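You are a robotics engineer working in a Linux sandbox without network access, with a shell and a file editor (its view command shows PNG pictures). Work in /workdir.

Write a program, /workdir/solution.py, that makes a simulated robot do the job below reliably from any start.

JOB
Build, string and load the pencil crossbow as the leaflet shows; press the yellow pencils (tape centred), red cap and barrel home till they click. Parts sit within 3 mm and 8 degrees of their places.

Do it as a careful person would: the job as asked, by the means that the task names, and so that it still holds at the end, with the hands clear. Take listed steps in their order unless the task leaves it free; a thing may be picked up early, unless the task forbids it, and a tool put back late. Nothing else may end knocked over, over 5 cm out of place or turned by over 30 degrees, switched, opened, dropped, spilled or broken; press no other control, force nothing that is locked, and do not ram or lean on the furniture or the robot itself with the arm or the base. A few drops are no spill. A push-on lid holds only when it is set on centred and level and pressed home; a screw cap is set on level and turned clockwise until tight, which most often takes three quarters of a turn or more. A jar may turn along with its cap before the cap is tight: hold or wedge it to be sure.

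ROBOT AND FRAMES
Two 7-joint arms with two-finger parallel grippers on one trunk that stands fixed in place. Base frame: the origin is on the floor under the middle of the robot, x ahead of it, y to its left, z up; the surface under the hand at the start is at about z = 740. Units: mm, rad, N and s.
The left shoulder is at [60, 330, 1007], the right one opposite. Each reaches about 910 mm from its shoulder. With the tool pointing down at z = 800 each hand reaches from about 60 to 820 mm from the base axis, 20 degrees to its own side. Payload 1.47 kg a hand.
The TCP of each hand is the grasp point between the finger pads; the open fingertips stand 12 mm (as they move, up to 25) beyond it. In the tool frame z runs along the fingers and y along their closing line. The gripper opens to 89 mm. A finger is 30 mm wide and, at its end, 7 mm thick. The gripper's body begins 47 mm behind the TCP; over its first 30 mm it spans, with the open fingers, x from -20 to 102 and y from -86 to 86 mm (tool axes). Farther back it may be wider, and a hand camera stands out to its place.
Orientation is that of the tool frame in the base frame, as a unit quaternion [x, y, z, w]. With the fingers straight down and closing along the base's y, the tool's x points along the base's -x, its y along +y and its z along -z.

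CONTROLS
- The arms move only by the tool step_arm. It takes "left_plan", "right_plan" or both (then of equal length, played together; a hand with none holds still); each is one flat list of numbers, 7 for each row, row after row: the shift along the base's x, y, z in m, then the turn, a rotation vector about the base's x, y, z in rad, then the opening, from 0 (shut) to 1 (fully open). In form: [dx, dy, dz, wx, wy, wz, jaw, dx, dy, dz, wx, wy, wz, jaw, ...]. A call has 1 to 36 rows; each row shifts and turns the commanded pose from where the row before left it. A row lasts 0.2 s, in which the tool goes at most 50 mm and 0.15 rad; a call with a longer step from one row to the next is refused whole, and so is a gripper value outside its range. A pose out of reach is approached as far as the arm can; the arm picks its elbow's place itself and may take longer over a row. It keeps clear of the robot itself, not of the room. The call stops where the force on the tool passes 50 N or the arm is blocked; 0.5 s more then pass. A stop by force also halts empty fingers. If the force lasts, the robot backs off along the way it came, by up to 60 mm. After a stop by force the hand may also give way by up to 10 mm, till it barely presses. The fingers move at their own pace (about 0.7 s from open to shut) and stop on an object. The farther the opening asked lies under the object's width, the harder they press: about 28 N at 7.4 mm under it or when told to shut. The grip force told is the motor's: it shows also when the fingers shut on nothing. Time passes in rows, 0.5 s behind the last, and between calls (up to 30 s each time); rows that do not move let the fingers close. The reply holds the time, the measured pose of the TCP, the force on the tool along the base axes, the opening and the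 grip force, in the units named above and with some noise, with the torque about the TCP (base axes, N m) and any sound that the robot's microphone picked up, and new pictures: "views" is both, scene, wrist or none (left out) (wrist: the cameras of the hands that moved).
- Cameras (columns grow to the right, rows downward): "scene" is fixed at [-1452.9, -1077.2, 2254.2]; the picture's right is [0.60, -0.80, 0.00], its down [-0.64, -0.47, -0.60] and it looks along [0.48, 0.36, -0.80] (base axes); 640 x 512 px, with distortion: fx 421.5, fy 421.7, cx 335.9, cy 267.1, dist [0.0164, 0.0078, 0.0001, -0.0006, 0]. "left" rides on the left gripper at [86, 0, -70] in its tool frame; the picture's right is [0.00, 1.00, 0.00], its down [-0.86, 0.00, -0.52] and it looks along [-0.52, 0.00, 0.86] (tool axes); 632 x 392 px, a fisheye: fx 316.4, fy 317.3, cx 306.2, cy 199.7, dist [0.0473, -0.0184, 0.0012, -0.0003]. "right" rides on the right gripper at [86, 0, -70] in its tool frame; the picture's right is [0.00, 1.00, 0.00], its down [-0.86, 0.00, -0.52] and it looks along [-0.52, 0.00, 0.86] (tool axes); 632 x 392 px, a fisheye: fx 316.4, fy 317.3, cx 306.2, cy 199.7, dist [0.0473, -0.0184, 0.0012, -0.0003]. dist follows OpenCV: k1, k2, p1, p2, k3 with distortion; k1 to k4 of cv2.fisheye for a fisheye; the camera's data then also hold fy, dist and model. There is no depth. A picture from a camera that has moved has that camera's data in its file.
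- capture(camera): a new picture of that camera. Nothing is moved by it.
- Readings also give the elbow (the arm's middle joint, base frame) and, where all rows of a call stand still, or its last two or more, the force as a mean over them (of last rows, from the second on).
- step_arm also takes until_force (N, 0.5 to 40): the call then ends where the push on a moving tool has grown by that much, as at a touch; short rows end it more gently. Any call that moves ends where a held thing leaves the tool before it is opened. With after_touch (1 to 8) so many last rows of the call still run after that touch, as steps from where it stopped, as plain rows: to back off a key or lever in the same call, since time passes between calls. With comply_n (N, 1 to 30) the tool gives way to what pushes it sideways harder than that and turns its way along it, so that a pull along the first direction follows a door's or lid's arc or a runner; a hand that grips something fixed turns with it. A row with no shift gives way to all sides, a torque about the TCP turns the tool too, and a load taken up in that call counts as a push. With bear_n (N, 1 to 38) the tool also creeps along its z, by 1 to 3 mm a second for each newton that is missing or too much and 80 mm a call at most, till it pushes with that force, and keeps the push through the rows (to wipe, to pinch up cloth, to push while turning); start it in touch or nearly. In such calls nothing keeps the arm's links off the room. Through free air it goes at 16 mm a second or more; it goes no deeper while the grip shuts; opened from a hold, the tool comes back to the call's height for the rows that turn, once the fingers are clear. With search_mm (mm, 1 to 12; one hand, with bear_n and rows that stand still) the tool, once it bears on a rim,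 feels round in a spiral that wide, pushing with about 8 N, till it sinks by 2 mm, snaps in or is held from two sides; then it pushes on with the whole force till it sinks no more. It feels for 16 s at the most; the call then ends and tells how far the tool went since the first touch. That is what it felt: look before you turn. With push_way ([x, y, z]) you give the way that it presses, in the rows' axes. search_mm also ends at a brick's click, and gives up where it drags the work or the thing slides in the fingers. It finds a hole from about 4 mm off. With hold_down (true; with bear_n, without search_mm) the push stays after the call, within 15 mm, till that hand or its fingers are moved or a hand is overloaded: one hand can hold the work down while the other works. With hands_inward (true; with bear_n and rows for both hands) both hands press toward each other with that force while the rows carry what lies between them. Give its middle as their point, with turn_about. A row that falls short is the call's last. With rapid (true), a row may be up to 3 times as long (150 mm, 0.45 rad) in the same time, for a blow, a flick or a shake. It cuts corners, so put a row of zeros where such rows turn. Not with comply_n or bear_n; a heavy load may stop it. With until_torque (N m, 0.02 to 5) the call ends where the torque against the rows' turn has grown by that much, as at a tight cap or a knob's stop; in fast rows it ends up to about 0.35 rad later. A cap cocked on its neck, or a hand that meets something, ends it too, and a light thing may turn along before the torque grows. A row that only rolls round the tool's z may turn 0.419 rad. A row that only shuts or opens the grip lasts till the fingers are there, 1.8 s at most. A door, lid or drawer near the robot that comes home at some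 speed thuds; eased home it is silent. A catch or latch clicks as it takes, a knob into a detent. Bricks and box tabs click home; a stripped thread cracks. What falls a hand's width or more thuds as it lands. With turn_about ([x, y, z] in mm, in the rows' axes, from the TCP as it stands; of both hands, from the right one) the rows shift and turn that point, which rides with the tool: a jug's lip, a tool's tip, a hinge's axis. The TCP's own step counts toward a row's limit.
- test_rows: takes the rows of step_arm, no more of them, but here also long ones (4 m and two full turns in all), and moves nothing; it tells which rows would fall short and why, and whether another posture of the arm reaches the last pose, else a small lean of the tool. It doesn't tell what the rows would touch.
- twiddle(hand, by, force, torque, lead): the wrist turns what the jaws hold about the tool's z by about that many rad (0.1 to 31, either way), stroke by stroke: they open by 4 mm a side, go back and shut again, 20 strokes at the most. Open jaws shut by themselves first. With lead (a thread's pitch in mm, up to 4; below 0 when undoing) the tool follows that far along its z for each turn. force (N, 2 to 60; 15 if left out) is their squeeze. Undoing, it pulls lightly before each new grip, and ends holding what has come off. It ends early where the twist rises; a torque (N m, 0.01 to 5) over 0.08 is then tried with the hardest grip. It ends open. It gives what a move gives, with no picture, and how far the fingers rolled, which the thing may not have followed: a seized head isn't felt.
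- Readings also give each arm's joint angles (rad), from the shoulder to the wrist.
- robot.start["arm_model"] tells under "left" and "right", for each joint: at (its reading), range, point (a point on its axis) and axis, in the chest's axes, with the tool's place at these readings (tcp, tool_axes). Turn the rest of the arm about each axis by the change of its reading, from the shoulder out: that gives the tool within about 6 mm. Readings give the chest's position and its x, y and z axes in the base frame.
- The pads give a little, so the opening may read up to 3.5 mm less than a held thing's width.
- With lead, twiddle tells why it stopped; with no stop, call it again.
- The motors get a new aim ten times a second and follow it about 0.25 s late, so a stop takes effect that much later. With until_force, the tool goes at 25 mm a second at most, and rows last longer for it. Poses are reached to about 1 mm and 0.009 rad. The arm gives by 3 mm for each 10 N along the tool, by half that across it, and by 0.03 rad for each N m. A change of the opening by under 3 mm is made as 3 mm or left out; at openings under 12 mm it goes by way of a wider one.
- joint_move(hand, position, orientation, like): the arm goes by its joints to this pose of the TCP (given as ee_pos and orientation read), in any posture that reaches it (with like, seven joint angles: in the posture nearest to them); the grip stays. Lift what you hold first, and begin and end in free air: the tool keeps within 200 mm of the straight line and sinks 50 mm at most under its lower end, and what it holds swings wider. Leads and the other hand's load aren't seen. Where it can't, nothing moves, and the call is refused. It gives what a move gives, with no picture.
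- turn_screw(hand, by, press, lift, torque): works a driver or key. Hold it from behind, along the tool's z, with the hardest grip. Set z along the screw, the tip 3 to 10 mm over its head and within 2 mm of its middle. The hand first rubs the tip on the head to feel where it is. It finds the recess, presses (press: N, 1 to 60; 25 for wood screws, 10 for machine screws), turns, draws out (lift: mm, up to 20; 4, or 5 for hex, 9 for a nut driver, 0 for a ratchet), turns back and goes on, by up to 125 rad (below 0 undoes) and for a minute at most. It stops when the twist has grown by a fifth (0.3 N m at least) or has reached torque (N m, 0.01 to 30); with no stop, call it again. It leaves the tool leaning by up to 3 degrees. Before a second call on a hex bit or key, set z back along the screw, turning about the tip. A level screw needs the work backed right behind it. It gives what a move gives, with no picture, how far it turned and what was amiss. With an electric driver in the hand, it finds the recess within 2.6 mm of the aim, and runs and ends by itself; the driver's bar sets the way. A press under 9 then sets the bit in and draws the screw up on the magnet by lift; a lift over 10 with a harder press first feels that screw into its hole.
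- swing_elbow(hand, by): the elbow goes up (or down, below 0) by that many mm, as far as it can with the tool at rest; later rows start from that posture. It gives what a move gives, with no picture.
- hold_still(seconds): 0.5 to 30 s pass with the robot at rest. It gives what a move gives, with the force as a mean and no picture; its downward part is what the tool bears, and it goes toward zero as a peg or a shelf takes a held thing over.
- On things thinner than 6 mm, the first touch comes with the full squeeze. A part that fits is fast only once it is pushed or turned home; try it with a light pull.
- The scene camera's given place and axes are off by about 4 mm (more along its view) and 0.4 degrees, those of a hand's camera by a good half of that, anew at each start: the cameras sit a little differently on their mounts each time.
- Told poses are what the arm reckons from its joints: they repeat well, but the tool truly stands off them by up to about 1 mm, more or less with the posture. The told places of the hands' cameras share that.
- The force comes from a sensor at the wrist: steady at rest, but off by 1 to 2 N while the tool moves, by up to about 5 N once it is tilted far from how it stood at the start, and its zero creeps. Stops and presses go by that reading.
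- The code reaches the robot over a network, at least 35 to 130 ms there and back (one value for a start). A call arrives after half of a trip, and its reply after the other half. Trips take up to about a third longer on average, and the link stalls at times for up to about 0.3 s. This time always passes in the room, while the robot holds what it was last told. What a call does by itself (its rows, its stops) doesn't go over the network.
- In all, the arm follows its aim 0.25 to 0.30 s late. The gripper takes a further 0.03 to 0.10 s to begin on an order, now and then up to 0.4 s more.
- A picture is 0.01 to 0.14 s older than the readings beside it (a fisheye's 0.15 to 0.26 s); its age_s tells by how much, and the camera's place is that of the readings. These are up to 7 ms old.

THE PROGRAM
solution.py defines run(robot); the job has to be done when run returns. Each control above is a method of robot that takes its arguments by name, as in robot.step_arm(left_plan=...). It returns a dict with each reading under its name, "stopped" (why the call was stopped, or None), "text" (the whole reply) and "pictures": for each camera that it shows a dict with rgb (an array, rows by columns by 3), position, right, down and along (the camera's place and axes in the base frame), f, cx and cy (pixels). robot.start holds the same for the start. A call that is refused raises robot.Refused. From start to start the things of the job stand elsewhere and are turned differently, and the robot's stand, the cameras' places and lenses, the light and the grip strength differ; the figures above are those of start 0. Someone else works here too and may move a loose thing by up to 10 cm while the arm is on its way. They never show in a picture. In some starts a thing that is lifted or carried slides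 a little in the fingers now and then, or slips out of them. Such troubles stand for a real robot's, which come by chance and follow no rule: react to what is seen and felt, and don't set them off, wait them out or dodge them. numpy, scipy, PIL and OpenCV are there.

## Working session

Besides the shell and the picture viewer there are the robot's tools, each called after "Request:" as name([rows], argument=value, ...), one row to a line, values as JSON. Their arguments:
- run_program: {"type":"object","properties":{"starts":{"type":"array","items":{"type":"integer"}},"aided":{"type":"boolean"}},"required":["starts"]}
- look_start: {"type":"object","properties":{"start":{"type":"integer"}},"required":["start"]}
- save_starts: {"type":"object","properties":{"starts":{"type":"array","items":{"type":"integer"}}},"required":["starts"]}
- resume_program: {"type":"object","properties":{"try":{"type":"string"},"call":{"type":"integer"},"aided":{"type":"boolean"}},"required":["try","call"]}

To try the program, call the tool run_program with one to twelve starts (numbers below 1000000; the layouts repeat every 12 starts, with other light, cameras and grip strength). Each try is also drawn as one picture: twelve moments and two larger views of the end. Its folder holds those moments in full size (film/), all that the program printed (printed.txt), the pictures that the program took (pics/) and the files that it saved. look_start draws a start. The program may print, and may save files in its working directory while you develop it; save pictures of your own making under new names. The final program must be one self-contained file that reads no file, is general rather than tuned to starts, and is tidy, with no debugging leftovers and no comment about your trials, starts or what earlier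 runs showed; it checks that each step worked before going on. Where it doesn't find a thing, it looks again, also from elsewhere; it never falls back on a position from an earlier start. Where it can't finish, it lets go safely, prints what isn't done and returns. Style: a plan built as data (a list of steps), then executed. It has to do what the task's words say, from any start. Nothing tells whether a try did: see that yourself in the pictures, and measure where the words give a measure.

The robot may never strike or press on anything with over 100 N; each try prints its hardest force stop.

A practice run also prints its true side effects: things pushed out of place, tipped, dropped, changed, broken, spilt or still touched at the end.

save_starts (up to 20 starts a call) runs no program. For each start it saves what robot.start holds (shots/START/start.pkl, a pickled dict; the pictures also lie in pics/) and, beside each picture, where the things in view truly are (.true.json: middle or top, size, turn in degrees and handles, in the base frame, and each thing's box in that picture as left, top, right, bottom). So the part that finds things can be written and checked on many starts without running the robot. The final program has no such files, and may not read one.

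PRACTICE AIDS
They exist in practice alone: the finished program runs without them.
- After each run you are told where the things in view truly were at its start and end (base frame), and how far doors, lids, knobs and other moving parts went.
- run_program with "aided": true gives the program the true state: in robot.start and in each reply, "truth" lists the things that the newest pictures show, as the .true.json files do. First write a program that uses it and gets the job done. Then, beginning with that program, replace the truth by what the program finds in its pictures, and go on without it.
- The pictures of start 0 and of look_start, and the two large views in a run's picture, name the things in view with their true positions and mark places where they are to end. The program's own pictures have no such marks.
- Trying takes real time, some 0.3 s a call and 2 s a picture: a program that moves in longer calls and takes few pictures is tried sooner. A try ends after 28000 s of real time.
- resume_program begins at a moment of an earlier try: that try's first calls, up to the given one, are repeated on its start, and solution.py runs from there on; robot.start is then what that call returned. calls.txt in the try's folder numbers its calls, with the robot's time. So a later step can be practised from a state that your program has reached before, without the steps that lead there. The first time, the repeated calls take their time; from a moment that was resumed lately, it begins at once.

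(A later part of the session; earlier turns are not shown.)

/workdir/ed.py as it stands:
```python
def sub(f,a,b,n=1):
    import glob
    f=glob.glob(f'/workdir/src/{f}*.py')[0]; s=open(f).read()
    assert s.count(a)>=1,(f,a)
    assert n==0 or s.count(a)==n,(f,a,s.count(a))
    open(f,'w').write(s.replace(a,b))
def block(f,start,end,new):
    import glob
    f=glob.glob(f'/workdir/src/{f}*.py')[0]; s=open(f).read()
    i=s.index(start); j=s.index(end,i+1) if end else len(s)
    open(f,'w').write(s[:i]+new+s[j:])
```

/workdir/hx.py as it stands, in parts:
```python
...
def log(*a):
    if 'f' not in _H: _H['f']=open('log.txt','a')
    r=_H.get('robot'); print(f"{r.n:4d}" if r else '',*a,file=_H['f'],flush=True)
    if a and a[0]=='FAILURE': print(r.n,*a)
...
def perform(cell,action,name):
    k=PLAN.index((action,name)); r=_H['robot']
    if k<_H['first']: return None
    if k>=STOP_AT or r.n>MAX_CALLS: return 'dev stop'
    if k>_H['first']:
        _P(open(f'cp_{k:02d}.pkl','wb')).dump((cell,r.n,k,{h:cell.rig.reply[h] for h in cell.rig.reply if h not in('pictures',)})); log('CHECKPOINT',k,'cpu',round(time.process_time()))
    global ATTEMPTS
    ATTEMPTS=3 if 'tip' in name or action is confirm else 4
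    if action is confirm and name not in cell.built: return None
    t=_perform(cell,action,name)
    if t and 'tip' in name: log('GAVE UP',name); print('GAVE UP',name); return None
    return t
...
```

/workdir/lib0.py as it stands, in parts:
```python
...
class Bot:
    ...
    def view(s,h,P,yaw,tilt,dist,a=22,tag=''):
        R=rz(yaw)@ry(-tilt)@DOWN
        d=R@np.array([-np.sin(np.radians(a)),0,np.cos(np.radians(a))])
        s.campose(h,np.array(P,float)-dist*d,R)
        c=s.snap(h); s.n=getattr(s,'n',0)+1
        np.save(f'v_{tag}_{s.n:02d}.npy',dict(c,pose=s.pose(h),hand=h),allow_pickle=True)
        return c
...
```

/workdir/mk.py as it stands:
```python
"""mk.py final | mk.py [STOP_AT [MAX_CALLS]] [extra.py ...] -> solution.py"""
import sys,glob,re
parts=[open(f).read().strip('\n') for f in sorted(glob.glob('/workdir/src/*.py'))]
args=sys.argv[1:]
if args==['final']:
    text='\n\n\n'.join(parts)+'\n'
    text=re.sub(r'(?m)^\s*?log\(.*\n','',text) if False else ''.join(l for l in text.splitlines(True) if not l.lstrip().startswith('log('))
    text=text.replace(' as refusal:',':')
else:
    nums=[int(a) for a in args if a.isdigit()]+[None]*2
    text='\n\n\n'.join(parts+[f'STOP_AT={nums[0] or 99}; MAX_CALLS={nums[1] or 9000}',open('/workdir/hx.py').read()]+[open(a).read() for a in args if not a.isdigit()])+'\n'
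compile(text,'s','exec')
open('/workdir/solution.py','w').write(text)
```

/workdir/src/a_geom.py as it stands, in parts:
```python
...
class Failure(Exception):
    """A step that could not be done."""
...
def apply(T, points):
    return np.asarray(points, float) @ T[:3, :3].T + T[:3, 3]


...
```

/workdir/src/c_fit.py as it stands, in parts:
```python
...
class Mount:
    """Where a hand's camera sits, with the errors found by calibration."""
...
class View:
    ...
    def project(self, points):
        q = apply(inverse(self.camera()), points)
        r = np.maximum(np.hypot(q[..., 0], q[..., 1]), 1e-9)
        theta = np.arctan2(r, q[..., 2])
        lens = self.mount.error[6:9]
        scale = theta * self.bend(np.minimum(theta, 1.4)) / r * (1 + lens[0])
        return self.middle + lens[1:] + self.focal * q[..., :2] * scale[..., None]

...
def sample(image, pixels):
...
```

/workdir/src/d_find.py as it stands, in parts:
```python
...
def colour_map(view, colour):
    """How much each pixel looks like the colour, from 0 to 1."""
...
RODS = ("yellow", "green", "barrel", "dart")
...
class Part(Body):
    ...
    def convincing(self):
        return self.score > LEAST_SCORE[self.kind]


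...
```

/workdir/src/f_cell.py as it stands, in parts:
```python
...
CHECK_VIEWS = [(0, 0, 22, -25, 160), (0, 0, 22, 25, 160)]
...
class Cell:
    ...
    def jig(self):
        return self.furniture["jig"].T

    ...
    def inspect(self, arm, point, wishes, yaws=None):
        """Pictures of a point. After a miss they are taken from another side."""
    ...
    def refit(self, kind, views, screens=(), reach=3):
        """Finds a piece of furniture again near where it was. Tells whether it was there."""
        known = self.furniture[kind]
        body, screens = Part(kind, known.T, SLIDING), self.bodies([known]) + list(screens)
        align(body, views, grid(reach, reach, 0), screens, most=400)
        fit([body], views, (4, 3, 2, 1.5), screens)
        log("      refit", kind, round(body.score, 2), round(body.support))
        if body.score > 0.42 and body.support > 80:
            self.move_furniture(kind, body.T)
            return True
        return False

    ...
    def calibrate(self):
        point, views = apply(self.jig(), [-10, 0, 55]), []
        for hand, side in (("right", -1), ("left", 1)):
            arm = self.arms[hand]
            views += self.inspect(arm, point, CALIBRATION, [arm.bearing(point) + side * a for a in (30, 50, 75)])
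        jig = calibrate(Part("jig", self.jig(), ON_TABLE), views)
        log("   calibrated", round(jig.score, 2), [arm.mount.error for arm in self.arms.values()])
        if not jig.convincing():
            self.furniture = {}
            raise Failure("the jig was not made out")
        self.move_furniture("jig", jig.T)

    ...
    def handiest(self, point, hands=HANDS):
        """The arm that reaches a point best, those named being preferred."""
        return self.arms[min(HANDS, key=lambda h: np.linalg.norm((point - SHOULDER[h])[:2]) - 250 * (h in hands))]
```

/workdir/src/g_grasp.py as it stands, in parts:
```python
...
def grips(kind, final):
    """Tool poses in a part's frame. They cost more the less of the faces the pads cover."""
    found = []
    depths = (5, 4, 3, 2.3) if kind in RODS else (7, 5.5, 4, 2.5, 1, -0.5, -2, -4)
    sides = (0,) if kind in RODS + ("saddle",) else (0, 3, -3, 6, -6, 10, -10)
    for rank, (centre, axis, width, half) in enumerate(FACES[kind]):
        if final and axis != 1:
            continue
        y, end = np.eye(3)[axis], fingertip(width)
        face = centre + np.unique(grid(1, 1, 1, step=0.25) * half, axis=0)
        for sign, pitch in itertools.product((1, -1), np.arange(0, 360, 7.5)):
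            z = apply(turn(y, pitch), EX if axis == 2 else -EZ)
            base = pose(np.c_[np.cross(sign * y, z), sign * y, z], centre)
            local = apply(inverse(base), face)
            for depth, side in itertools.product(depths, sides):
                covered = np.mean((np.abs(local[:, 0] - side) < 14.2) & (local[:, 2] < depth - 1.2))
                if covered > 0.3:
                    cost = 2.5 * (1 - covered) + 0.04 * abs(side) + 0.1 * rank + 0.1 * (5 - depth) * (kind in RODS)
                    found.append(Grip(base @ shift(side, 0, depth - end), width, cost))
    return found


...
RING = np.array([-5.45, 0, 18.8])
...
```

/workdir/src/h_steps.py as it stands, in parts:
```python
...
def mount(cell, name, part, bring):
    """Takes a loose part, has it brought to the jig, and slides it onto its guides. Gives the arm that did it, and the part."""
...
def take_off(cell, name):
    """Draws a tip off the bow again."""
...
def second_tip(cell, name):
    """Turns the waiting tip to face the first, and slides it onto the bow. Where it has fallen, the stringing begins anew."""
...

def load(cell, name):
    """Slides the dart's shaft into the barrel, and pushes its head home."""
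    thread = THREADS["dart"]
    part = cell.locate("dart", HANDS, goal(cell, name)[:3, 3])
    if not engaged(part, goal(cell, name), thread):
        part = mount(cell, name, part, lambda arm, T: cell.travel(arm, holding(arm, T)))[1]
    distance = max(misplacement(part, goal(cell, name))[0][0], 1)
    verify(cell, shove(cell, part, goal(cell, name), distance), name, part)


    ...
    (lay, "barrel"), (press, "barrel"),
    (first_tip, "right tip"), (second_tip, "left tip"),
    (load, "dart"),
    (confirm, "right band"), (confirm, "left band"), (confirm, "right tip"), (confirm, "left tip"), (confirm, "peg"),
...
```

View /workdir/v/a.png

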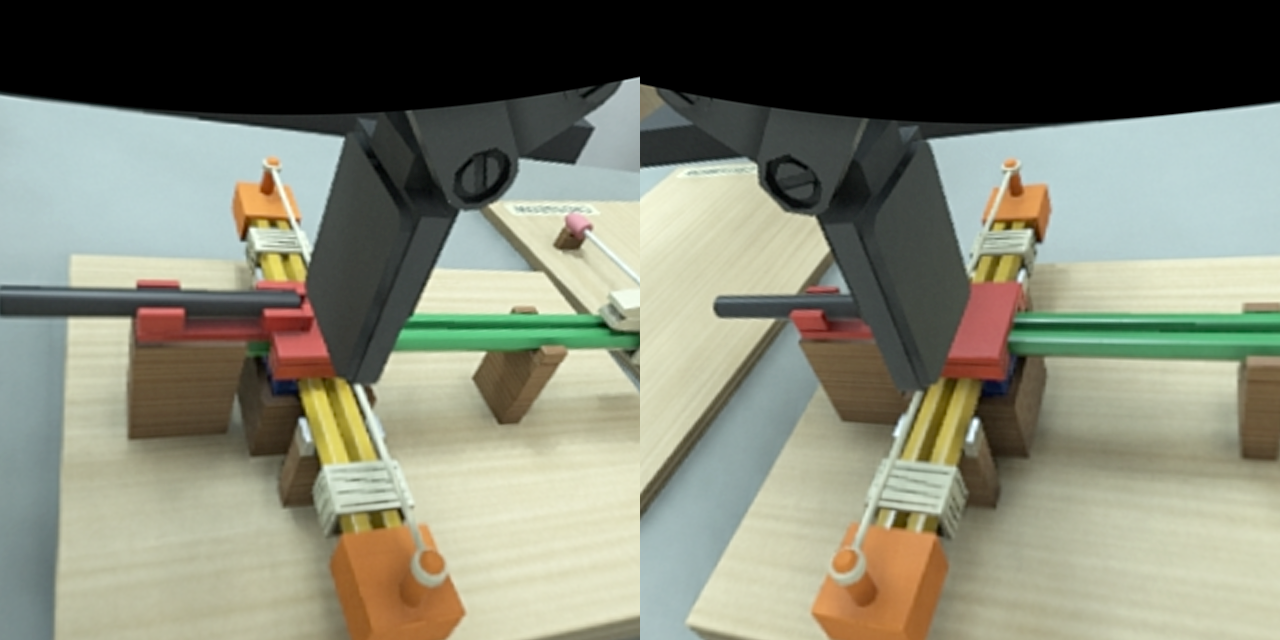

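```bash
cd /workdir && export OMP_NUM_THREADS=1 && cat > e1.py <<'E'
from ed import *
sub('f','body.score > 0.42 and body.support > 80','body.score > 0.42 and body.support > 40')
sub('f','''        if not jig.convincing():
            self.furniture = {}
''','''        if jig.score < 0.6 or any(np.abs(arm.mount.error / Mount.SPREAD).max() > 5 for arm in self.arms.values()):
            self.furniture = {}
            for arm in self.arms.values():
                arm.mount.error = np.zeros_like(Mount.SPREAD)
''')
sub('g','0.1 * (5 - depth) * (kind in RODS)','(5 - depth) / width * (kind in RODS)')
sub('h','''def load(cell, name):''','''def string_shows(cell, view):
    """How clearly the string stands out from the red cap, on the straight line from tip to tip."""
    line = np.linspace(*[apply(cell.built[name].T, RING) for name in ("right tip", "left tip")], 85)[37:48]
    across = np.arange(-5, 5.1, 0.25)[:, None, None] * cell.jig()[:3, 0]
    red = sample(colour_map(view, "red"), view.project(line + across)).mean(1)
    log("      string", red[::2].round(1))
    return min(red[:8].max(), red[-8:].max()) - red[8:-8].min()


def check_string(cell, name):
    """Looks whether the string runs straight. If it is caught somewhere, the second tip comes off to be put on anew."""
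    if name not in cell.built:
        second_tip(cell, name)
    middle = apply(cell.jig(), [0, 0, 72])
    for _ in range(3):
        views = cell.inspect(cell.handiest(middle, ("right",)), middle, CHECK_VIEWS)
        if not cell.refit("jig", views):
            raise Failure("the jig is not where it was")
        if max(string_shows(cell, view) for view in views) > 0.25:
            return
        cell.misses += 1
    take_off(cell, name)
    raise Failure("the string does not run straight")


def load(cell, name):''')
sub('h','(second_tip, "left tip"),\n','(second_tip, "left tip"), (check_string, "left tip"),\n')
E
python e1.py; cat dry.py | head -120
```

```text
"""dry.py [-v] [from=K] S... : kinematic dry run of the plan, perception patched out"""
from p1 import *
import traceback, copy
args=sys.argv[1:]; dev.VERB='-v' in args
FROM=int(([a[5:] for a in args if a.startswith('from=')] or [12])[0]); SEED=int(([a[5:] for a in args if a.startswith('seed=')] or [0])[0]); RESET='reset' in args
G=dev.__dict__
class Refused(Exception): pass
class Robot:
    Refused=Refused
    def __init__(s,k):
        s.start=pickle.load(open(f'/workdir/shots/{k}/start.pkl','rb')); s.rep={k:v for k,v in s.start.items() if k!='pictures'}; s.n=0; s.warn=[]
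    def put(s,h,T,jaw=None):
        s.rep=dict(s.rep); a=s.cell.arms[h]; q=a.chain.posture(T)
        s.rep[h+'_ee_pos']=T[:3,3]; s.rep[h+'_orientation']=Rotation.from_matrix(T[:3,:3]).as_quat()
        if q is not None: s.rep[h+'_joint angles']=q
        if jaw is not None: s.rep[h+'_opening']=jaw*89 if jaw else s.width
    def walk(s,h,plan):
        T=s.cell.arms[h].reading(); out=[]
        for r in np.reshape(plan,(-1,7)): T=nudged(T,np.r_[r[:3]*1000,r[3:6]]); out.append(T)
        return out,r[6]
    def hard(s,h,Ts):
        a=s.cell.arms[h]; last=a.joints()[6]
        for T in Ts:
            w=apply(T,[0,0,-WRIST])-SHOULDER[h]
            if np.linalg.norm(w)>REACH+8: return 'far'
            q=a.chain.posture(T)
            if q is not None:
                if abs(q[6]-last)>3.5: return 'wrist'
                last=q[6]
    def step_arm(s,until_force=None,bear_n=None,hold_down=None,push_way=None,**kw):
        s.n+=1; (k,plan),=kw.items(); h=k[:-5]; Ts,jaw=s.walk(h,plan); stop=None
        names=[f.name for f in traceback.extract_stack()]
        if until_force and names[-4] in('hold_jig','press') and np.linalg.norm(plan[:3])<0.0011: Ts=Ts[:5]; stop='touch'
        if until_force and names[-4]=='press' and until_force>10: s.cell.rig.clicks+=1
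        if s.hard(h,Ts): s.warn.append((s.hard(h,Ts),names[-6:-3]))
        s.put(h,Ts[-1],jaw); s.rep['stopped']=stop; return s.rep
    def test_rows(s,**kw):
        s.n+=1; (k,plan),=kw.items(); h=k[:-5]; why=s.hard(h,s.walk(h,plan)[0])
        if why: log('   # short',why)
        return {'text':'short' if why else 'every row is in reach'}
    def joint_move(s,hand,position,like,orientation):
        s.n+=1; s.put(hand,pose(Rotation.from_quat(orientation).as_matrix(),position)); s.rep['stopped']=None; return s.rep
Arm.look=lambda s:None
def study(s,guess,arm):
    s.inspect(arm,guess.middle(),ROD_VIEWS if guess.kind in RODS else CLOSE_UP); guess.score=.8; return guess
Cell.study=study; Cell.make_out=lambda s,g,v,r:g; Cell.survey=lambda s,keep=None:None
G['last_look']=lambda *a:np.zeros(3); G['sight_load']=lambda *a:None
_pick=pick
def pk(cell,choice,*a,**k):
    cell.rig.robot.width=choice.grip.width; cell.rig.robot.picks.append(f'{choice.arm.hand[0]}{choice.cost:.1f}'); _pick(cell,choice,*a,**k)
G['pick']=pk
_st=stand_twin
def st(cell,arm,R,place):
    o=_st(cell,arm,R,place); o.T=ring_at(turn(EZ,rng.uniform(0,360)),apply(o.T,RING)+np.r_[rng.normal(0,7,2),0])
    if RESET and place[2]>760 and not hasattr(cell,'once'): cell.once=1; o.T=resting_on('tip',turn(EX,90),place)
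    return o
G['stand_twin']=st
def ent(cell,arm,name,thread):
    for T in stations(cell,name): arm.move(holding(arm,T))
G['enter']=ent
def ver(cell,arm,name,part):
    cell.inspect(arm,goal(cell,name)[:3,3],ROD_VIEWS if part.kind in('yellow','green') else CHECK_VIEWS); part.T=goal(cell,name); adopt(cell,name,part)
G['verify']=ver
_free=Cell.free
def fr(s,arm,poses,margin):
    ok=_free(s,arm,poses,margin)
    if not ok and margin<6:
        r=[s.room(arm,T,arm.opening(),margin,arm.load) for T in poses]; k=int(np.argmin(r)); T=poses[k]
        who=[(b.kind,i) for b in s.bodies() for i,m in enumerate([Body(sh,T) for sh in hand_shapes(arm.opening())]+[Body(arm.load.shape,T@arm.load.T)]) if gap(m,b,margin)<margin]
        print('      not free',k,'of',len(poses),round(r[k],1),who,apply(inverse(s.jig()),T[:3,3]),[f.name for f in traceback.extract_stack()][-5:-3])
    return ok
Cell.free=fr
def lg(*a):
    if dev.VERB or a[0]=='FAILURE': print(*a)
G['log']=log=lg; G['WHERE']=lambda:'>'.join(f.name for f in traceback.extract_tb(sys.exc_info()[2])[1:])
G['TRUTH']=lambda p:''
for s in [int(a) for a in args if a.isdigit()]:
    rng=np.random.default_rng(s+100*SEED); t0=time.time()
    cell=mkcell(s); r=Robot(s); r.cell=cell; r.picks=[]; r.width=0; cell.rig.robot=r; cell.surveys=1
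    for a in cell.arms.values(): r.put(a.hand,PARK[a.hand]); cell.rig.reply=r.rep
    for k,(action,name) in enumerate(PLAN):
        if k<FROM:
            if action not in (press,straighten):
                part=next(p for p in cell.loose if p.kind==SEATS[name][0]); part.T=goal(cell,name); adopt(cell,name,part)
            continue
        tr=perform(cell,action,name)
        if tr: print('STOPPED',name,tr); break
    print('== layout',s,'calls',r.n,'picks',' '.join(r.picks),'warn',r.warn,'t',round(time.time()-t0))
```

```bash
cd /workdir && export OMP_NUM_THREADS=1 && sed -i "s/^G\['last_look'\]=/Cell.refit=lambda *a,**k:True; G['string_shows']=lambda *a:1\nG['last_look']=/; s/if action not in (press,straighten):/if action not in (press,straighten,check_string):/" dry.py && (timeout 500 python dry.py from=15 0 3 5 & timeout 500 python dry.py from=15 1 2 7; wait) 2>&1 | tail; sed -i "s/log('CHECKPOINT',k,'cpu',round(time.process_time()))/log('CHECKPOINT',k,'cpu',round(time.process_time()),'rss',__import__('resource').getrusage(0).ru_maxrss\/\/1024,time.strftime('%H:%M'))/" hx.py; python mk.py 99 1900
```

```text
== layout 0 calls 251 picks l1.0 r1.7 r1.0 r1.9 l0.6 warn [] t 5
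== layout 3 calls 231 picks r0.5 r1.1 l0.5 r2.6 l0.3 warn [] t 5
== layout 5 calls 231 picks r1.7 r1.2 l1.3 r3.3 l1.0 warn [] t 6
== layout 1 calls 232 picks r1.0 r2.1 r0.7 r1.9 l0.3 warn [] t 5
== layout 2 calls 231 picks r0.6 r1.9 l1.2 r1.9 r0.3 warn [] t 4
== layout 7 calls 235 picks r1.1 r1.8 l1.4 r1.9 l0.4 warn [] t 8
```

Request:
run_program(starts=[108,109,110,111,112,113,115,116,117,118], aided=true)

```text
start 108: the program ran to its end; ended at 1259 s after 832 calls; force stops 0; side effects: none; picture: runs/024_start108/film.png
truly, at the start (base frame, mm): crossbow jig middle [391.0, 184.0, 774.0], turned -94.0 degrees; stock pencil middle [384.0, 457.0, 765.0], turned 2.0 degrees; stock pencil middle [385.0, 417.0, 765.0], turned 2.0 degrees; cross saddle middle [350.0, -268.0, 750.0], turned -61.0 degrees; wound band middle [530.0, 201.0, 746.0], turned -32.0 degrees; wound band middle [405.0, -88.0, 755.0], turned -90.0 degrees; banded clothes peg middle [334.0, -55.0, 763.0], turned 116.0 degrees; string tip middle [333.0, 23.0, 751.0], turned 16.0 degrees; string tip middle [350.0, -7.0, 763.0], turned 101.0 degrees; eraser-tipped dart middle [320.0, 375.0, 766.0], turned -178.0 degrees; taped pencil middle [382.0, 537.0, 765.0], turned -88.0 degrees; taped pencil middle [383.0, 497.0, 765.0], turned -88.0 degrees; cross cap middle [551.0, -160.0, 754.0], turned 111.0 degrees; short barrel middle [447.0, 378.0, 765.0], turned 2.0 degrees; clip board middle [400.0, -103.0, 750.0], turned -90.0 degrees; bowstring middle [327.0, 5.0, 753.0]
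truly, at the end (base frame, mm): crossbow jig middle [391.0, 184.0, 774.0], turned -94.0 degrees; stock pencil middle [388.0, 203.0, 804.0], turned -94.0 degrees; stock pencil middle [397.0, 204.0, 804.0], turned -94.0 degrees; cross saddle middle [388.0, 139.0, 798.0], turned -4.0 degrees; wound band middle [530.0, 201.0, 746.0], turned -32.0 degrees; wound band middle [405.0, -88.0, 755.0], turned -90.0 degrees; banded clothes peg middle [334.0, -55.0, 763.0], turned 116.0 degrees; string tip middle [333.0, 23.0, 751.0], turned 16.0 degrees; string tip middle [350.0, -7.0, 763.0], turned 101.0 degrees; eraser-tipped dart middle [320.0, 375.0, 766.0], turned -178.0 degrees; taped pencil middle [388.0, 143.0, 797.0], turned -94.0 degrees; taped pencil middle [387.0, 135.0, 797.0], turned -94.0 degrees; cross cap middle [559.0, -136.0, 749.0], turned 89.0 degrees; short barrel middle [447.0, 378.0, 765.0], turned 2.0 degrees; pencil board middle [374.0, 456.0, 753.0], turned -88.0 degrees
345 FAILURE the cap slipped out of the fingers lay>travel><genexpr>>glide><genexpr>>follow>check_load
487 FAILURE no cap was found lay>locate
653 FAILURE no cap was found lay>locate
828 FAILURE no cap was found lay>locate
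Stopped because no cap was found. Not done: lay cap; press cap; thread_on right band; thread_on left band; thread_on peg; straighten right tip; lay barrel; press barrel; first_tip right tip; second_tip left tip; check_string left tip; load dart; confirm right band; confirm left band; confirm right tip; confirm left tip; confirm peg
calls 832 cpu 400

start 109: the program ran to its end; ended at 423 s after 325 calls; force stops 0; side effects: none; picture: runs/024_start109/film.png
truly, at the start (base frame, mm): crossbow jig middle [515.0, 84.0, 774.0], turned -91.0 degrees; stock pencil middle [516.0, 369.0, 765.0], turned 16.0 degrees; stock pencil middle [527.0, 331.0, 765.0], turned 16.0 degrees; cross saddle middle [354.0, -292.0, 759.0], turned 41.0 degrees; wound band middle [644.0, 39.0, 746.0], turned 162.0 degrees; wound band middle [505.0, -188.0, 755.0], turned -90.0 degrees; banded clothes peg middle [432.0, -175.0, 763.0], turned 34.0 degrees; string tip middle [565.0, -117.0, 764.0], turned -109.0 degrees; string tip middle [591.0, -126.0, 763.0], turned 82.0 degrees; eraser-tipped dart middle [474.0, 275.0, 766.0], turned -164.0 degrees; taped pencil middle [495.0, 447.0, 765.0], turned -74.0 degrees; taped pencil middle [506.0, 408.0, 765.0], turned -74.0 degrees; cross cap middle [374.0, -365.0, 748.0], turned -178.0 degrees; short barrel middle [596.0, 308.0, 765.0], turned 16.0 degrees; clip board middle [500.0, -203.0, 750.0], turned -90.0 degrees; pencil board middle [507.0, 367.0, 753.0], turned -74.0 degrees
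truly, at the end (base frame, mm): crossbow jig middle [515.0, 84.0, 774.0], turned -91.0 degrees; stock pencil middle [516.0, 369.0, 765.0], turned 16.0 degrees; stock pencil middle [527.0, 331.0, 765.0], turned 16.0 degrees; cross saddle middle [514.0, 39.0, 798.0], turned 89.0 degrees; wound band middle [644.0, 39.0, 746.0], turned 162.0 degrees; wound band middle [505.0, -188.0, 755.0], turned -90.0 degrees; banded clothes peg middle [432.0, -175.0, 763.0], turned 34.0 degrees; string tip middle [565.0, -117.0, 764.0], turned -110.0 degrees; string tip middle [591.0, -126.0, 763.0], turned 82.0 degrees; eraser-tipped dart middle [474.0, 275.0, 766.0], turned -164.0 degrees; taped pencil middle [511.0, 43.0, 797.0], turned -91.0 degrees; taped pencil middle [514.0, 35.0, 797.0], turned -91.0 degrees; cross cap middle [374.0, -365.0, 748.0], turned -178.0 degrees; short barrel middle [596.0, 308.0, 765.0], turned 16.0 degrees; pencil board middle [507.0, 367.0, 753.0], turned -74.0 degrees
164 FAILURE the first yellow pencil is not in its place lay>verify
247 FAILURE the second yellow pencil is not in its place lay>verify
270 FAILURE the fingers did not get hold of the yellow lay>fetch>pick
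281 FAILURE no hand can get there lay>shove>upright_hand
322 FAILURE no hand can get there lay>shove>upright_hand
Stopped because no hand can get there. Not done: lay second yellow pencil; press second yellow pencil; lay first green pencil; lay second green pencil; lay cap; press cap; thread_on right band; thread_on left band; thread_on peg; straighten right tip; lay barrel; press barrel; first_tip right tip; second_tip left tip; check_string left tip; load dart; confirm right band; confirm left band; confirm right tip; confirm left tip; confirm peg
calls 325 cpu 74

start 110: the program ran to its end; ended at 1441 s after 1058 calls; force stops 0; side effects: none; picture: runs/024_start110/film.png
truly, at the start (base frame, mm): crossbow jig middle [472.0, 41.0, 774.0], turned -93.0 degrees; stock pencil middle [484.0, 309.0, 765.0], turned 7.0 degrees; stock pencil middle [489.0, 270.0, 765.0], turned 7.0 degrees; cross saddle middle [613.0, -85.0, 750.0], turned -12.0 degrees; wound band middle [307.0, -100.0, 746.0], turned -178.0 degrees; wound band middle [455.0, -238.0, 755.0], turned -90.0 degrees; banded clothes peg middle [505.0, -317.0, 758.0], turned -27.0 degrees; string tip middle [658.0, -323.0, 750.0], turned 111.0 degrees; string tip middle [646.0, -377.0, 748.0], turned 127.0 degrees; eraser-tipped dart middle [429.0, 221.0, 766.0], turned -173.0 degrees; taped pencil middle [474.0, 389.0, 765.0], turned -83.0 degrees; taped pencil middle [479.0, 349.0, 765.0], turned -83.0 degrees; cross cap middle [339.0, -424.0, 748.0], turned -28.0 degrees; short barrel middle [554.0, 237.0, 765.0], turned 7.0 degrees; clip board middle [450.0, -253.0, 750.0], turned -90.0 degrees; bowstring middle [636.0, -330.0, 741.0]
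truly, at the end (base frame, mm): crossbow jig middle [469.0, 38.0, 774.0], turned -94.0 degrees; stock pencil middle [466.0, 56.0, 804.0], turned -94.0 degrees; stock pencil middle [474.0, 55.0, 804.0], turned -94.0 degrees; cross saddle middle [466.0, -7.0, 798.0], turned -4.0 degrees; wound band middle [411.0, -4.0, 796.0], turned -95.0 degrees; wound band middle [520.0, -11.0, 796.0], turned -92.0 degrees; banded clothes peg middle [475.0, 141.0, 811.0], turned -94.0 degrees; string tip middle [452.0, -250.0, 763.0], turned 92.0 degrees; string tip middle [552.0, -258.0, 757.0], turned 127.0 degrees; eraser-tipped dart middle [429.0, 222.0, 766.0], turned -172.0 degrees; taped pencil middle [466.0, -3.0, 797.0], turned -94.0 degrees; taped pencil middle [465.0, -11.0, 797.0], turned -94.0 degrees; cross cap middle [464.0, -26.0, 810.0], turned -94.0 degrees; short barrel middle [461.0, -81.0, 778.0], turned 86.0 degrees
339 FAILURE the cap slipped out of the fingers lay>travel><genexpr>>glide><genexpr>>follow>check_load
817 FAILURE the barrel is not in its place lay>verify
866 FAILURE the barrel can't be gripped as it lies lay>fetch>restage
878 FAILURE the barrel can't be gripped as it lies lay>fetch>restage
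1056 FAILURE no barrel was found lay>locate
Stopped because no barrel was found. Not done: lay barrel; press barrel; first_tip right tip; second_tip left tip; check_string left tip; load dart; confirm right band; confirm left band; confirm right tip; confirm left tip; confirm peg
calls 1058 cpu 229

start 111: the program ran to its end; ended at 1222 s after 1024 calls; force stops 0; side effects: none; picture: runs/024_start111/film.png
truly, at the start (base frame, mm): crossbow jig middle [531.0, 130.0, 774.0], turned -76.0 degrees; stock pencil middle [494.0, 421.0, 765.0], turned 2.0 degrees; stock pencil middle [495.0, 381.0, 765.0], turned 2.0 degrees; cross saddle middle [690.0, -257.0, 750.0], turned 95.0 degrees; wound band middle [610.0, -324.0, 746.0], turned 137.0 degrees; wound band middle [498.0, -127.0, 755.0], turned -92.0 degrees; banded clothes peg middle [350.0, -219.0, 763.0], turned -49.0 degrees; string tip middle [523.0, -112.0, 763.0], turned 56.0 degrees; string tip middle [587.0, -170.0, 757.0], turned 18.0 degrees; eraser-tipped dart middle [430.0, 339.0, 766.0], turned -178.0 degrees; taped pencil middle [491.0, 501.0, 765.0], turned -88.0 degrees; taped pencil middle [492.0, 461.0, 765.0], turned -88.0 degrees; cross cap middle [577.0, -67.0, 757.0], turned -91.0 degrees; short barrel middle [556.0, 342.0, 765.0], turned 2.0 degrees; clip board middle [493.0, -142.0, 750.0], turned -92.0 degrees; bowstring middle [544.0, -155.0, 753.0]
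truly, at the end (base frame, mm): crossbow jig middle [531.0, 130.0, 774.0], turned -76.0 degrees; stock pencil middle [523.0, 146.0, 804.0], turned -76.0 degrees; stock pencil middle [531.0, 148.0, 804.0], turned -76.0 degrees; cross saddle middle [542.0, 86.0, 798.0], turned 103.0 degrees; wound band middle [594.0, 99.0, 796.0], turned 103.0 degrees; wound band middle [491.0, 73.0, 796.0], turned -75.0 degrees; banded clothes peg middle [506.0, 230.0, 811.0], turned -76.0 degrees; string tip middle [493.0, -144.0, 763.0], turned 35.0 degrees; string tip middle [542.0, -232.0, 757.0], turned 6.0 degrees; eraser-tipped dart middle [430.0, 339.0, 766.0], turned -178.0 degrees; taped pencil middle [541.0, 90.0, 797.0], turned -76.0 degrees; taped pencil middle [543.0, 82.0, 797.0], turned -75.0 degrees; cross cap middle [546.0, 68.0, 810.0], turned -77.0 degrees; short barrel middle [554.0, 37.0, 815.0], turned -77.0 degrees; pencil board middle [484.0, 420.0, 753.0], turned -88.0 degrees
751 FAILURE the barrel is not in its place lay>verify
897 FAILURE the right hand found no way to its aim lay>locate>study>inspect>travel
924 FAILURE the right hand found no way to its aim lay>locate>study>inspect>travel
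1021 FAILURE the right hand found no way to its aim lay>locate>study>inspect>travel
Stopped because the right hand found no way to its aim. Not done: lay barrel; press barrel; first_tip right tip; second_tip left tip; check_string left tip; load dart; confirm right band; confirm left band; confirm right tip; confirm left tip; confirm peg
calls 1024 cpu 194

start 112: the program ran to its end; ended at 1425 s after 1131 calls; force stops 0; side effects: none; picture: runs/024_start112/film.png
truly, at the start (base frame, mm): crossbow jig middle [445.0, 134.0, 774.0], turned -95.0 degrees; stock pencil middle [437.0, 396.0, 765.0], turned 3.0 degrees; stock pencil middle [439.0, 356.0, 765.0], turned 3.0 degrees; cross saddle middle [430.0, -296.0, 758.0], turned -127.0 degrees; wound band middle [307.0, 218.0, 746.0], turned 77.0 degrees; wound band middle [438.0, -167.0, 755.0], turned -89.0 degrees; banded clothes peg middle [336.0, -249.0, 763.0], turned 1.0 degrees; string tip middle [552.0, 13.0, 751.0], turned -65.0 degrees; string tip middle [406.0, -11.0, 751.0], turned -111.0 degrees; eraser-tipped dart middle [374.0, 313.0, 766.0], turned -177.0 degrees; taped pencil middle [433.0, 476.0, 765.0], turned -87.0 degrees; taped pencil middle [435.0, 436.0, 765.0], turned -87.0 degrees; cross cap middle [736.0, -222.0, 748.0], turned 124.0 degrees; short barrel middle [501.0, 318.0, 765.0], turned 3.0 degrees; clip board middle [433.0, -182.0, 750.0], turned -89.0 degrees; bowstring middle [479.0, -15.0, 743.0]
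truly, at the end (base frame, mm): crossbow jig middle [443.0, 132.0, 774.0], turned -96.0 degrees; stock pencil middle [441.0, 150.0, 804.0], turned -96.0 degrees; stock pencil middle [449.0, 150.0, 804.0], turned -96.0 degrees; cross saddle middle [439.0, 87.0, 798.0], turned -96.0 degrees; wound band middle [386.0, 93.0, 796.0], turned 85.0 degrees; wound band middle [492.0, 82.0, 796.0], turned -96.0 degrees; banded clothes peg middle [454.0, 235.0, 811.0], turned -96.0 degrees; string tip middle [368.0, -260.0, 763.0], turned -70.0 degrees; string tip middle [434.0, -181.0, 763.0], turned -31.0 degrees; eraser-tipped dart middle [374.0, 313.0, 766.0], turned -177.0 degrees; taped pencil middle [439.0, 91.0, 797.0], turned -96.0 degrees; taped pencil middle [438.0, 83.0, 797.0], turned -96.0 degrees; cross cap middle [437.0, 68.0, 810.0], turned -96.0 degrees; short barrel middle [434.0, 35.0, 815.0], turned -96.0 degrees; pencil board middle [427.0, 395.0, 753.0], turned -87.0 degrees
399 FAILURE the band is not where it was thread_on>mount>fetch>pick>last_look
787 FAILURE the barrel is not in its place lay>verify
932 FAILURE the right hand found no way to its aim lay>locate>study>inspect>travel
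959 FAILURE the right hand found no way to its aim lay>locate>study>inspect>travel
1127 FAILURE the barrel can't be gripped as it lies lay>fetch>restage
Stopped because the barrel can't be gripped as it lies. Not done: lay barrel; press barrel; first_tip right tip; second_tip left tip; check_string left tip; load dart; confirm right band; confirm left band; confirm right tip; confirm left tip; confirm peg
calls 1131 cpu 220

start 113: the program ran to its end; ended at 1710 s after 1309 calls; force stops 13, the hardest at 65 N; side effects: none; picture: runs/024_start113/film.png
truly, at the start (base frame, mm): crossbow jig middle [622.0, 65.0, 774.0], turned -89.0 degrees; stock pencil middle [633.0, 360.0, 765.0], turned 10.0 degrees; stock pencil middle [640.0, 321.0, 765.0], turned 10.0 degrees; cross saddle middle [781.0, -32.0, 750.0], turned 25.0 degrees; wound band middle [528.0, -211.0, 755.0], turned -11.0 degrees; wound band middle [581.0, -189.0, 755.0], turned -94.0 degrees; banded clothes peg middle [634.0, -353.0, 750.0], turned -180.0 degrees; string tip middle [626.0, -81.0, 751.0], turned -23.0 degrees; string tip middle [552.0, -74.0, 753.0], turned -10.0 degrees; eraser-tipped dart middle [581.0, 270.0, 766.0], turned -170.0 degrees; taped pencil middle [618.0, 439.0, 765.0], turned -80.0 degrees; taped pencil middle [626.0, 400.0, 765.0], turned -80.0 degrees; cross cap middle [677.0, -189.0, 757.0], turned 40.0 degrees; short barrel middle [706.0, 291.0, 765.0], turned 10.0 degrees; clip board middle [575.0, -204.0, 750.0], turned -94.0 degrees; bowstring middle [589.0, -61.0, 760.0]
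truly, at the end (base frame, mm): crossbow jig middle [622.0, 65.0, 774.0], turned -89.0 degrees; stock pencil middle [618.0, 83.0, 804.0], turned -89.0 degrees; stock pencil middle [626.0, 83.0, 804.0], turned -89.0 degrees; cross saddle middle [623.0, 20.0, 798.0], turned 91.0 degrees; wound band middle [669.0, 21.0, 796.0], turned 89.0 degrees; wound band middle [570.0, 18.0, 796.0], turned -89.0 degrees; banded clothes peg middle [621.0, 169.0, 811.0], turned -89.0 degrees; string tip middle [702.0, 21.0, 804.0], turned 91.0 degrees; string tip middle [545.0, 18.0, 804.0], turned -89.0 degrees; eraser-tipped dart middle [625.0, -39.0, 814.0], turned -89.0 degrees; taped pencil middle [623.0, 24.0, 797.0], turned -89.0 degrees; taped pencil middle [623.0, 15.0, 797.0], turned -89.0 degrees; cross cap middle [623.0, 1.0, 810.0], turned -89.0 degrees; short barrel middle [624.0, -29.0, 815.0], turned -89.0 degrees
291 FAILURE the green is not where it was lay>fetch>pick>last_look
786 FAILURE the barrel is not in its place lay>verify
1162 FAILURE the left band is not in its place confirm>verify
1204 FAILURE the fingers did not get hold of the band confirm>thread_on>mount>fetch>restage>pick
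1306 FAILURE the left hand found no way to its aim confirm>thread_on>locate>study>inspect>travel
Stopped because the left hand found no way to its aim. Not done: confirm left band; confirm right tip; confirm left tip; confirm peg
calls 1309 cpu 248

start 115: the program ran to its end; ended at 3850 s after 2468 calls; force stops 5, the hardest at 58 N; side effects: xb tip0 on the floor; xb tip1 on the floor; picture: runs/024_start115/film.png
truly, at the start (base frame, mm): crossbow jig middle [444.0, 185.0, 774.0], turned -85.0 degrees; stock pencil middle [449.0, 474.0, 765.0], turned -6.0 degrees; stock pencil middle [445.0, 434.0, 765.0], turned -6.0 degrees; cross saddle middle [506.0, -165.0, 759.0], turned -63.0 degrees; wound band middle [266.0, 1.0, 746.0], turned -93.0 degrees; wound band middle [429.0, -76.0, 755.0], turned -92.0 degrees; banded clothes peg middle [364.0, -260.0, 754.0], turned -32.0 degrees; string tip middle [562.0, 81.0, 752.0], turned 5.0 degrees; string tip middle [547.0, 51.0, 748.0], turned -37.0 degrees; eraser-tipped dart middle [374.0, 402.0, 766.0], turned 174.0 degrees; taped pencil middle [459.0, 553.0, 765.0], turned -96.0 degrees; taped pencil middle [454.0, 514.0, 765.0], turned -96.0 degrees; cross cap middle [607.0, 248.0, 748.0], turned -153.0 degrees; short barrel middle [500.0, 387.0, 765.0], turned -6.0 degrees; pencil board middle [440.0, 475.0, 753.0], turned -96.0 degrees; clip board middle [424.0, -91.0, 750.0], turned -92.0 degrees
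truly, at the end (base frame, mm): crossbow jig middle [441.0, 182.0, 774.0], turned -87.0 degrees; stock pencil middle [436.0, 200.0, 804.0], turned -87.0 degrees; stock pencil middle [444.0, 200.0, 804.0], turned -87.0 degrees; wound band middle [390.0, 135.0, 796.0], turned -87.0 degrees; wound band middle [497.0, 140.0, 796.0], turned -86.0 degrees; banded clothes peg middle [435.0, 286.0, 811.0], turned -87.0 degrees; eraser-tipped dart middle [374.0, 402.0, 766.0], turned 173.0 degrees; taped pencil middle [443.0, 141.0, 797.0], turned -87.0 degrees; taped pencil middle [443.0, 133.0, 797.0], turned -87.0 degrees; cross cap middle [444.0, 118.0, 810.0], turned -87.0 degrees; short barrel middle [446.0, 88.0, 815.0], turned -87.0 degrees; pencil board middle [440.0, 475.0, 753.0], turned -96.0 degrees
899 FAILURE the tips did not come to stand with their string straight straighten
1196 FAILURE no tip was found straighten>locate
1370 FAILURE no tip was found straighten>locate
GAVE UP right tip
1489 FAILURE neither tip can be gripped as it lies first_tip>straighten>take_anyhow
1696 FAILURE no tip was found first_tip>straighten>locate
1863 FAILURE no tip was found first_tip>straighten>locate
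GAVE UP right tip
2083 FAILURE no tip was found second_tip>first_tip>straighten>locate
2235 FAILURE no tip was found second_tip>first_tip>straighten>locate
2464 FAILURE no tip was found second_tip>first_tip>straighten>locate
GAVE UP left tip
Stopped because dev stop. Not done: check_string left tip; load dart; confirm right band; confirm left band; confirm right tip; confirm left tip; confirm peg
calls 2468 cpu 1303

start 116: the program ran to its end; ended at 1720 s after 1272 calls; force stops 1, the hardest at 50 N; side effects: none; picture: runs/024_start116/film.png
truly, at the start (base frame, mm): crossbow jig middle [394.0, 36.0, 774.0], turned -97.0 degrees; stock pencil middle [394.0, 326.0, 765.0], turned 5.0 degrees; stock pencil middle [397.0, 286.0, 765.0], turned 5.0 degrees; cross saddle middle [403.0, -379.0, 756.0], turned -106.0 degrees; wound band middle [553.0, 83.0, 746.0], turned -82.0 degrees; wound band middle [396.0, -246.0, 755.0], turned -92.0 degrees; banded clothes peg middle [292.0, -184.0, 763.0], turned 158.0 degrees; string tip middle [340.0, -236.0, 767.0], turned -149.0 degrees; string tip middle [313.0, -251.0, 765.0], turned 147.0 degrees; eraser-tipped dart middle [334.0, 240.0, 766.0], turned -175.0 degrees; taped pencil middle [387.0, 405.0, 765.0], turned -85.0 degrees; taped pencil middle [390.0, 366.0, 765.0], turned -85.0 degrees; cross cap middle [504.0, -180.0, 757.0], turned 164.0 degrees; short barrel middle [460.0, 250.0, 765.0], turned 5.0 degrees; clip board middle [391.0, -261.0, 750.0], turned -92.0 degrees; bowstring middle [330.0, -254.0, 758.0]
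truly, at the end (base frame, mm): crossbow jig middle [331.0, -142.0, 779.0], turned -133.0 degrees; stock pencil middle [340.0, -125.0, 808.0], turned -134.0 degrees; stock pencil middle [346.0, -130.0, 808.0], turned -134.0 degrees; cross saddle middle [300.0, -173.0, 804.0], turned -133.0 degrees; wound band middle [260.0, -136.0, 801.0], turned -133.0 degrees; wound band middle [333.0, -205.0, 804.0], turned -133.0 degrees; banded clothes peg middle [402.0, -65.0, 813.0], turned -134.0 degrees; string tip middle [243.0, -120.0, 808.0], turned -133.0 degrees; string tip middle [357.0, -228.0, 813.0], turned 47.0 degrees; eraser-tipped dart middle [260.0, -215.0, 821.0], turned -134.0 degrees; taped pencil middle [303.0, -171.0, 803.0], turned -133.0 degrees; taped pencil middle [297.0, -177.0, 803.0], turned -133.0 degrees; cross cap middle [287.0, -187.0, 816.0], turned -133.0 degrees; short barrel middle [266.0, -208.0, 823.0], turned -134.0 degrees; pencil board middle [384.0, 327.0, 753.0], turned -85.0 degrees; clip board middle [375.0, -299.0, 750.0], turned -81.0 degrees
1131 FAILURE the dart is not in its place load>verify
1161 FAILURE the dart is not in its place load>verify
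1198 FAILURE the left band is not in its place confirm>verify
1225 FAILURE the band slipped out of the fingers confirm>thread_on>mount>fetch>restage>set_down>travel><genexpr>>glide><genexpr>>follow>check_load
1269 FAILURE the jig was not found confirm>thread_on>locate>survey>find_furniture
Stopped because the jig was not found. Not done: confirm left band; confirm right tip; confirm left tip; confirm peg
calls 1272 cpu 301

start 117: the program ran to its end; ended at 593 s after 493 calls; force stops 0; side effects: none; picture: runs/024_start117/film.png
truly, at the start (base frame, mm): crossbow jig middle [481.0, 129.0, 774.0], turned -83.0 degrees; stock pencil middle [468.0, 427.0, 765.0], turned 8.0 degrees; stock pencil middle [474.0, 387.0, 765.0], turned 8.0 degrees; cross saddle middle [646.0, 34.0, 750.0], turned 79.0 degrees; wound band middle [410.0, -318.0, 746.0], turned -127.0 degrees; wound band middle [455.0, -138.0, 755.0], turned -90.0 degrees; banded clothes peg middle [304.0, 12.0, 754.0], turned -125.0 degrees; string tip middle [651.0, -227.0, 751.0], turned 15.0 degrees; string tip middle [553.0, -239.0, 763.0], turned 61.0 degrees; eraser-tipped dart middle [414.0, 338.0, 766.0], turned -172.0 degrees; taped pencil middle [457.0, 506.0, 765.0], turned -82.0 degrees; taped pencil middle [463.0, 466.0, 765.0], turned -82.0 degrees; cross cap middle [574.0, -293.0, 750.0], turned -56.0 degrees; short barrel middle [539.0, 355.0, 765.0], turned 8.0 degrees; clip board middle [450.0, -153.0, 750.0], turned -90.0 degrees; pencil board middle [459.0, 425.0, 753.0], turned -82.0 degrees
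truly, at the end (base frame, mm): crossbow jig middle [429.0, 159.0, 774.0], turned -83.0 degrees; stock pencil middle [422.0, 178.0, 804.0], turned -83.0 degrees; stock pencil middle [430.0, 179.0, 804.0], turned -83.0 degrees; wound band middle [410.0, -318.0, 746.0], turned -127.0 degrees; wound band middle [455.0, -138.0, 755.0], turned -90.0 degrees; banded clothes peg middle [304.0, 12.0, 754.0], turned -125.0 degrees; string tip middle [651.0, -227.0, 751.0], turned 15.0 degrees; string tip middle [553.0, -239.0, 763.0], turned 61.0 degrees; eraser-tipped dart middle [414.0, 338.0, 766.0], turned -172.0 degrees; taped pencil middle [434.0, 119.0, 797.0], turned -83.0 degrees; taped pencil middle [435.0, 111.0, 797.0], turned -83.0 degrees; cross cap middle [437.0, 96.0, 811.0], turned -83.0 degrees; short barrel middle [539.0, 355.0, 765.0], turned 8.0 degrees; pencil board middle [459.0, 425.0, 753.0], turned -82.0 degrees
78 FAILURE the jig was not made out survey>calibrate
236 FAILURE the first yellow pencil is not in its place lay>verify
456 FAILURE no hand can get there press>upright_hand
456 FAILURE no hand can get there press>upright_hand
456 FAILURE no hand can get there press>upright_hand
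490 FAILURE no hand can get there press>upright_hand
Stopped because no hand can get there. Not done: press cap; thread_on right band; thread_on left band; thread_on peg; straighten right tip; lay barrel; press barrel; first_tip right tip; second_tip left tip; check_string left tip; load dart; confirm right band; confirm left band; confirm right tip; confirm left tip; confirm peg
calls 493 cpu 86

start 118: the program ran to its end; ended at 1268 s after 971 calls; force stops 0; side effects: none; picture: runs/024_start118/film.png
truly, at the start (base frame, mm): crossbow jig middle [476.0, 135.0, 774.0], turned -88.0 degrees; stock pencil middle [479.0, 428.0, 765.0], turned 12.0 degrees; stock pencil middle [487.0, 389.0, 765.0], turned 12.0 degrees; cross saddle middle [290.0, -186.0, 759.0], turned 113.0 degrees; wound band middle [378.0, -338.0, 746.0], turned 87.0 degrees; wound band middle [434.0, -128.0, 755.0], turned -88.0 degrees; banded clothes peg middle [634.0, -228.0, 754.0], turned 80.0 degrees; string tip middle [588.0, -70.0, 763.0], turned -113.0 degrees; string tip middle [573.0, -159.0, 763.0], turned 171.0 degrees; eraser-tipped dart middle [431.0, 336.0, 766.0], turned -168.0 degrees; taped pencil middle [462.0, 507.0, 765.0], turned -78.0 degrees; taped pencil middle [470.0, 468.0, 765.0], turned -78.0 degrees; cross cap middle [309.0, -261.0, 753.0], turned -157.0 degrees; short barrel middle [555.0, 362.0, 765.0], turned 12.0 degrees; clip board middle [429.0, -144.0, 750.0], turned -88.0 degrees; bowstring middle [554.0, -105.0, 764.0]
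truly, at the end (base frame, mm): crossbow jig middle [476.0, 135.0, 774.0], turned -88.0 degrees; stock pencil middle [471.0, 152.0, 804.0], turned -87.0 degrees; stock pencil middle [479.0, 153.0, 804.0], turned -87.0 degrees; wound band middle [532.0, 92.0, 796.0], turned 92.0 degrees; wound band middle [424.0, 87.0, 796.0], turned -88.0 degrees; banded clothes peg middle [471.0, 238.0, 811.0], turned -87.0 degrees; string tip middle [464.0, -57.0, 763.0], turned -113.0 degrees; string tip middle [419.0, -147.0, 763.0], turned 161.0 degrees; eraser-tipped dart middle [431.0, 336.0, 766.0], turned -168.0 degrees; taped pencil middle [477.0, 94.0, 797.0], turned -88.0 degrees; taped pencil middle [478.0, 85.0, 797.0], turned -88.0 degrees; cross cap middle [479.0, 71.0, 810.0], turned -88.0 degrees; short barrel middle [528.0, 273.0, 744.0], turned 3.0 degrees; pencil board middle [469.0, 426.0, 753.0], turned -78.0 degrees
252 FAILURE the green is not where it was lay>fetch>pick>last_look
297 FAILURE the green is not where it was lay>fetch>pick>last_look
308 FAILURE the green is not where it was lay>fetch>pick>last_look
331 FAILURE the green does not sit in the fingers as it should lay>sight_load
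872 FAILURE the barrel slipped out of the fingers lay>travel><genexpr>>glide><genexpr>>follow>check_load
920 FAILURE the barrel can't be gripped as it lies lay>fetch>restage
926 FAILURE the barrel can't be gripped as it lies lay>fetch>restage
967 FAILURE the barrel can't be gripped as it lies lay>fetch>restage
Stopped because the barrel can't be gripped as it lies. Not done: lay barrel; press barrel; first_tip right tip; second_tip left tip; check_string left tip; load dart; confirm right band; confirm left band; confirm right tip; confirm left tip; confirm peg
calls 971 cpu 206
```

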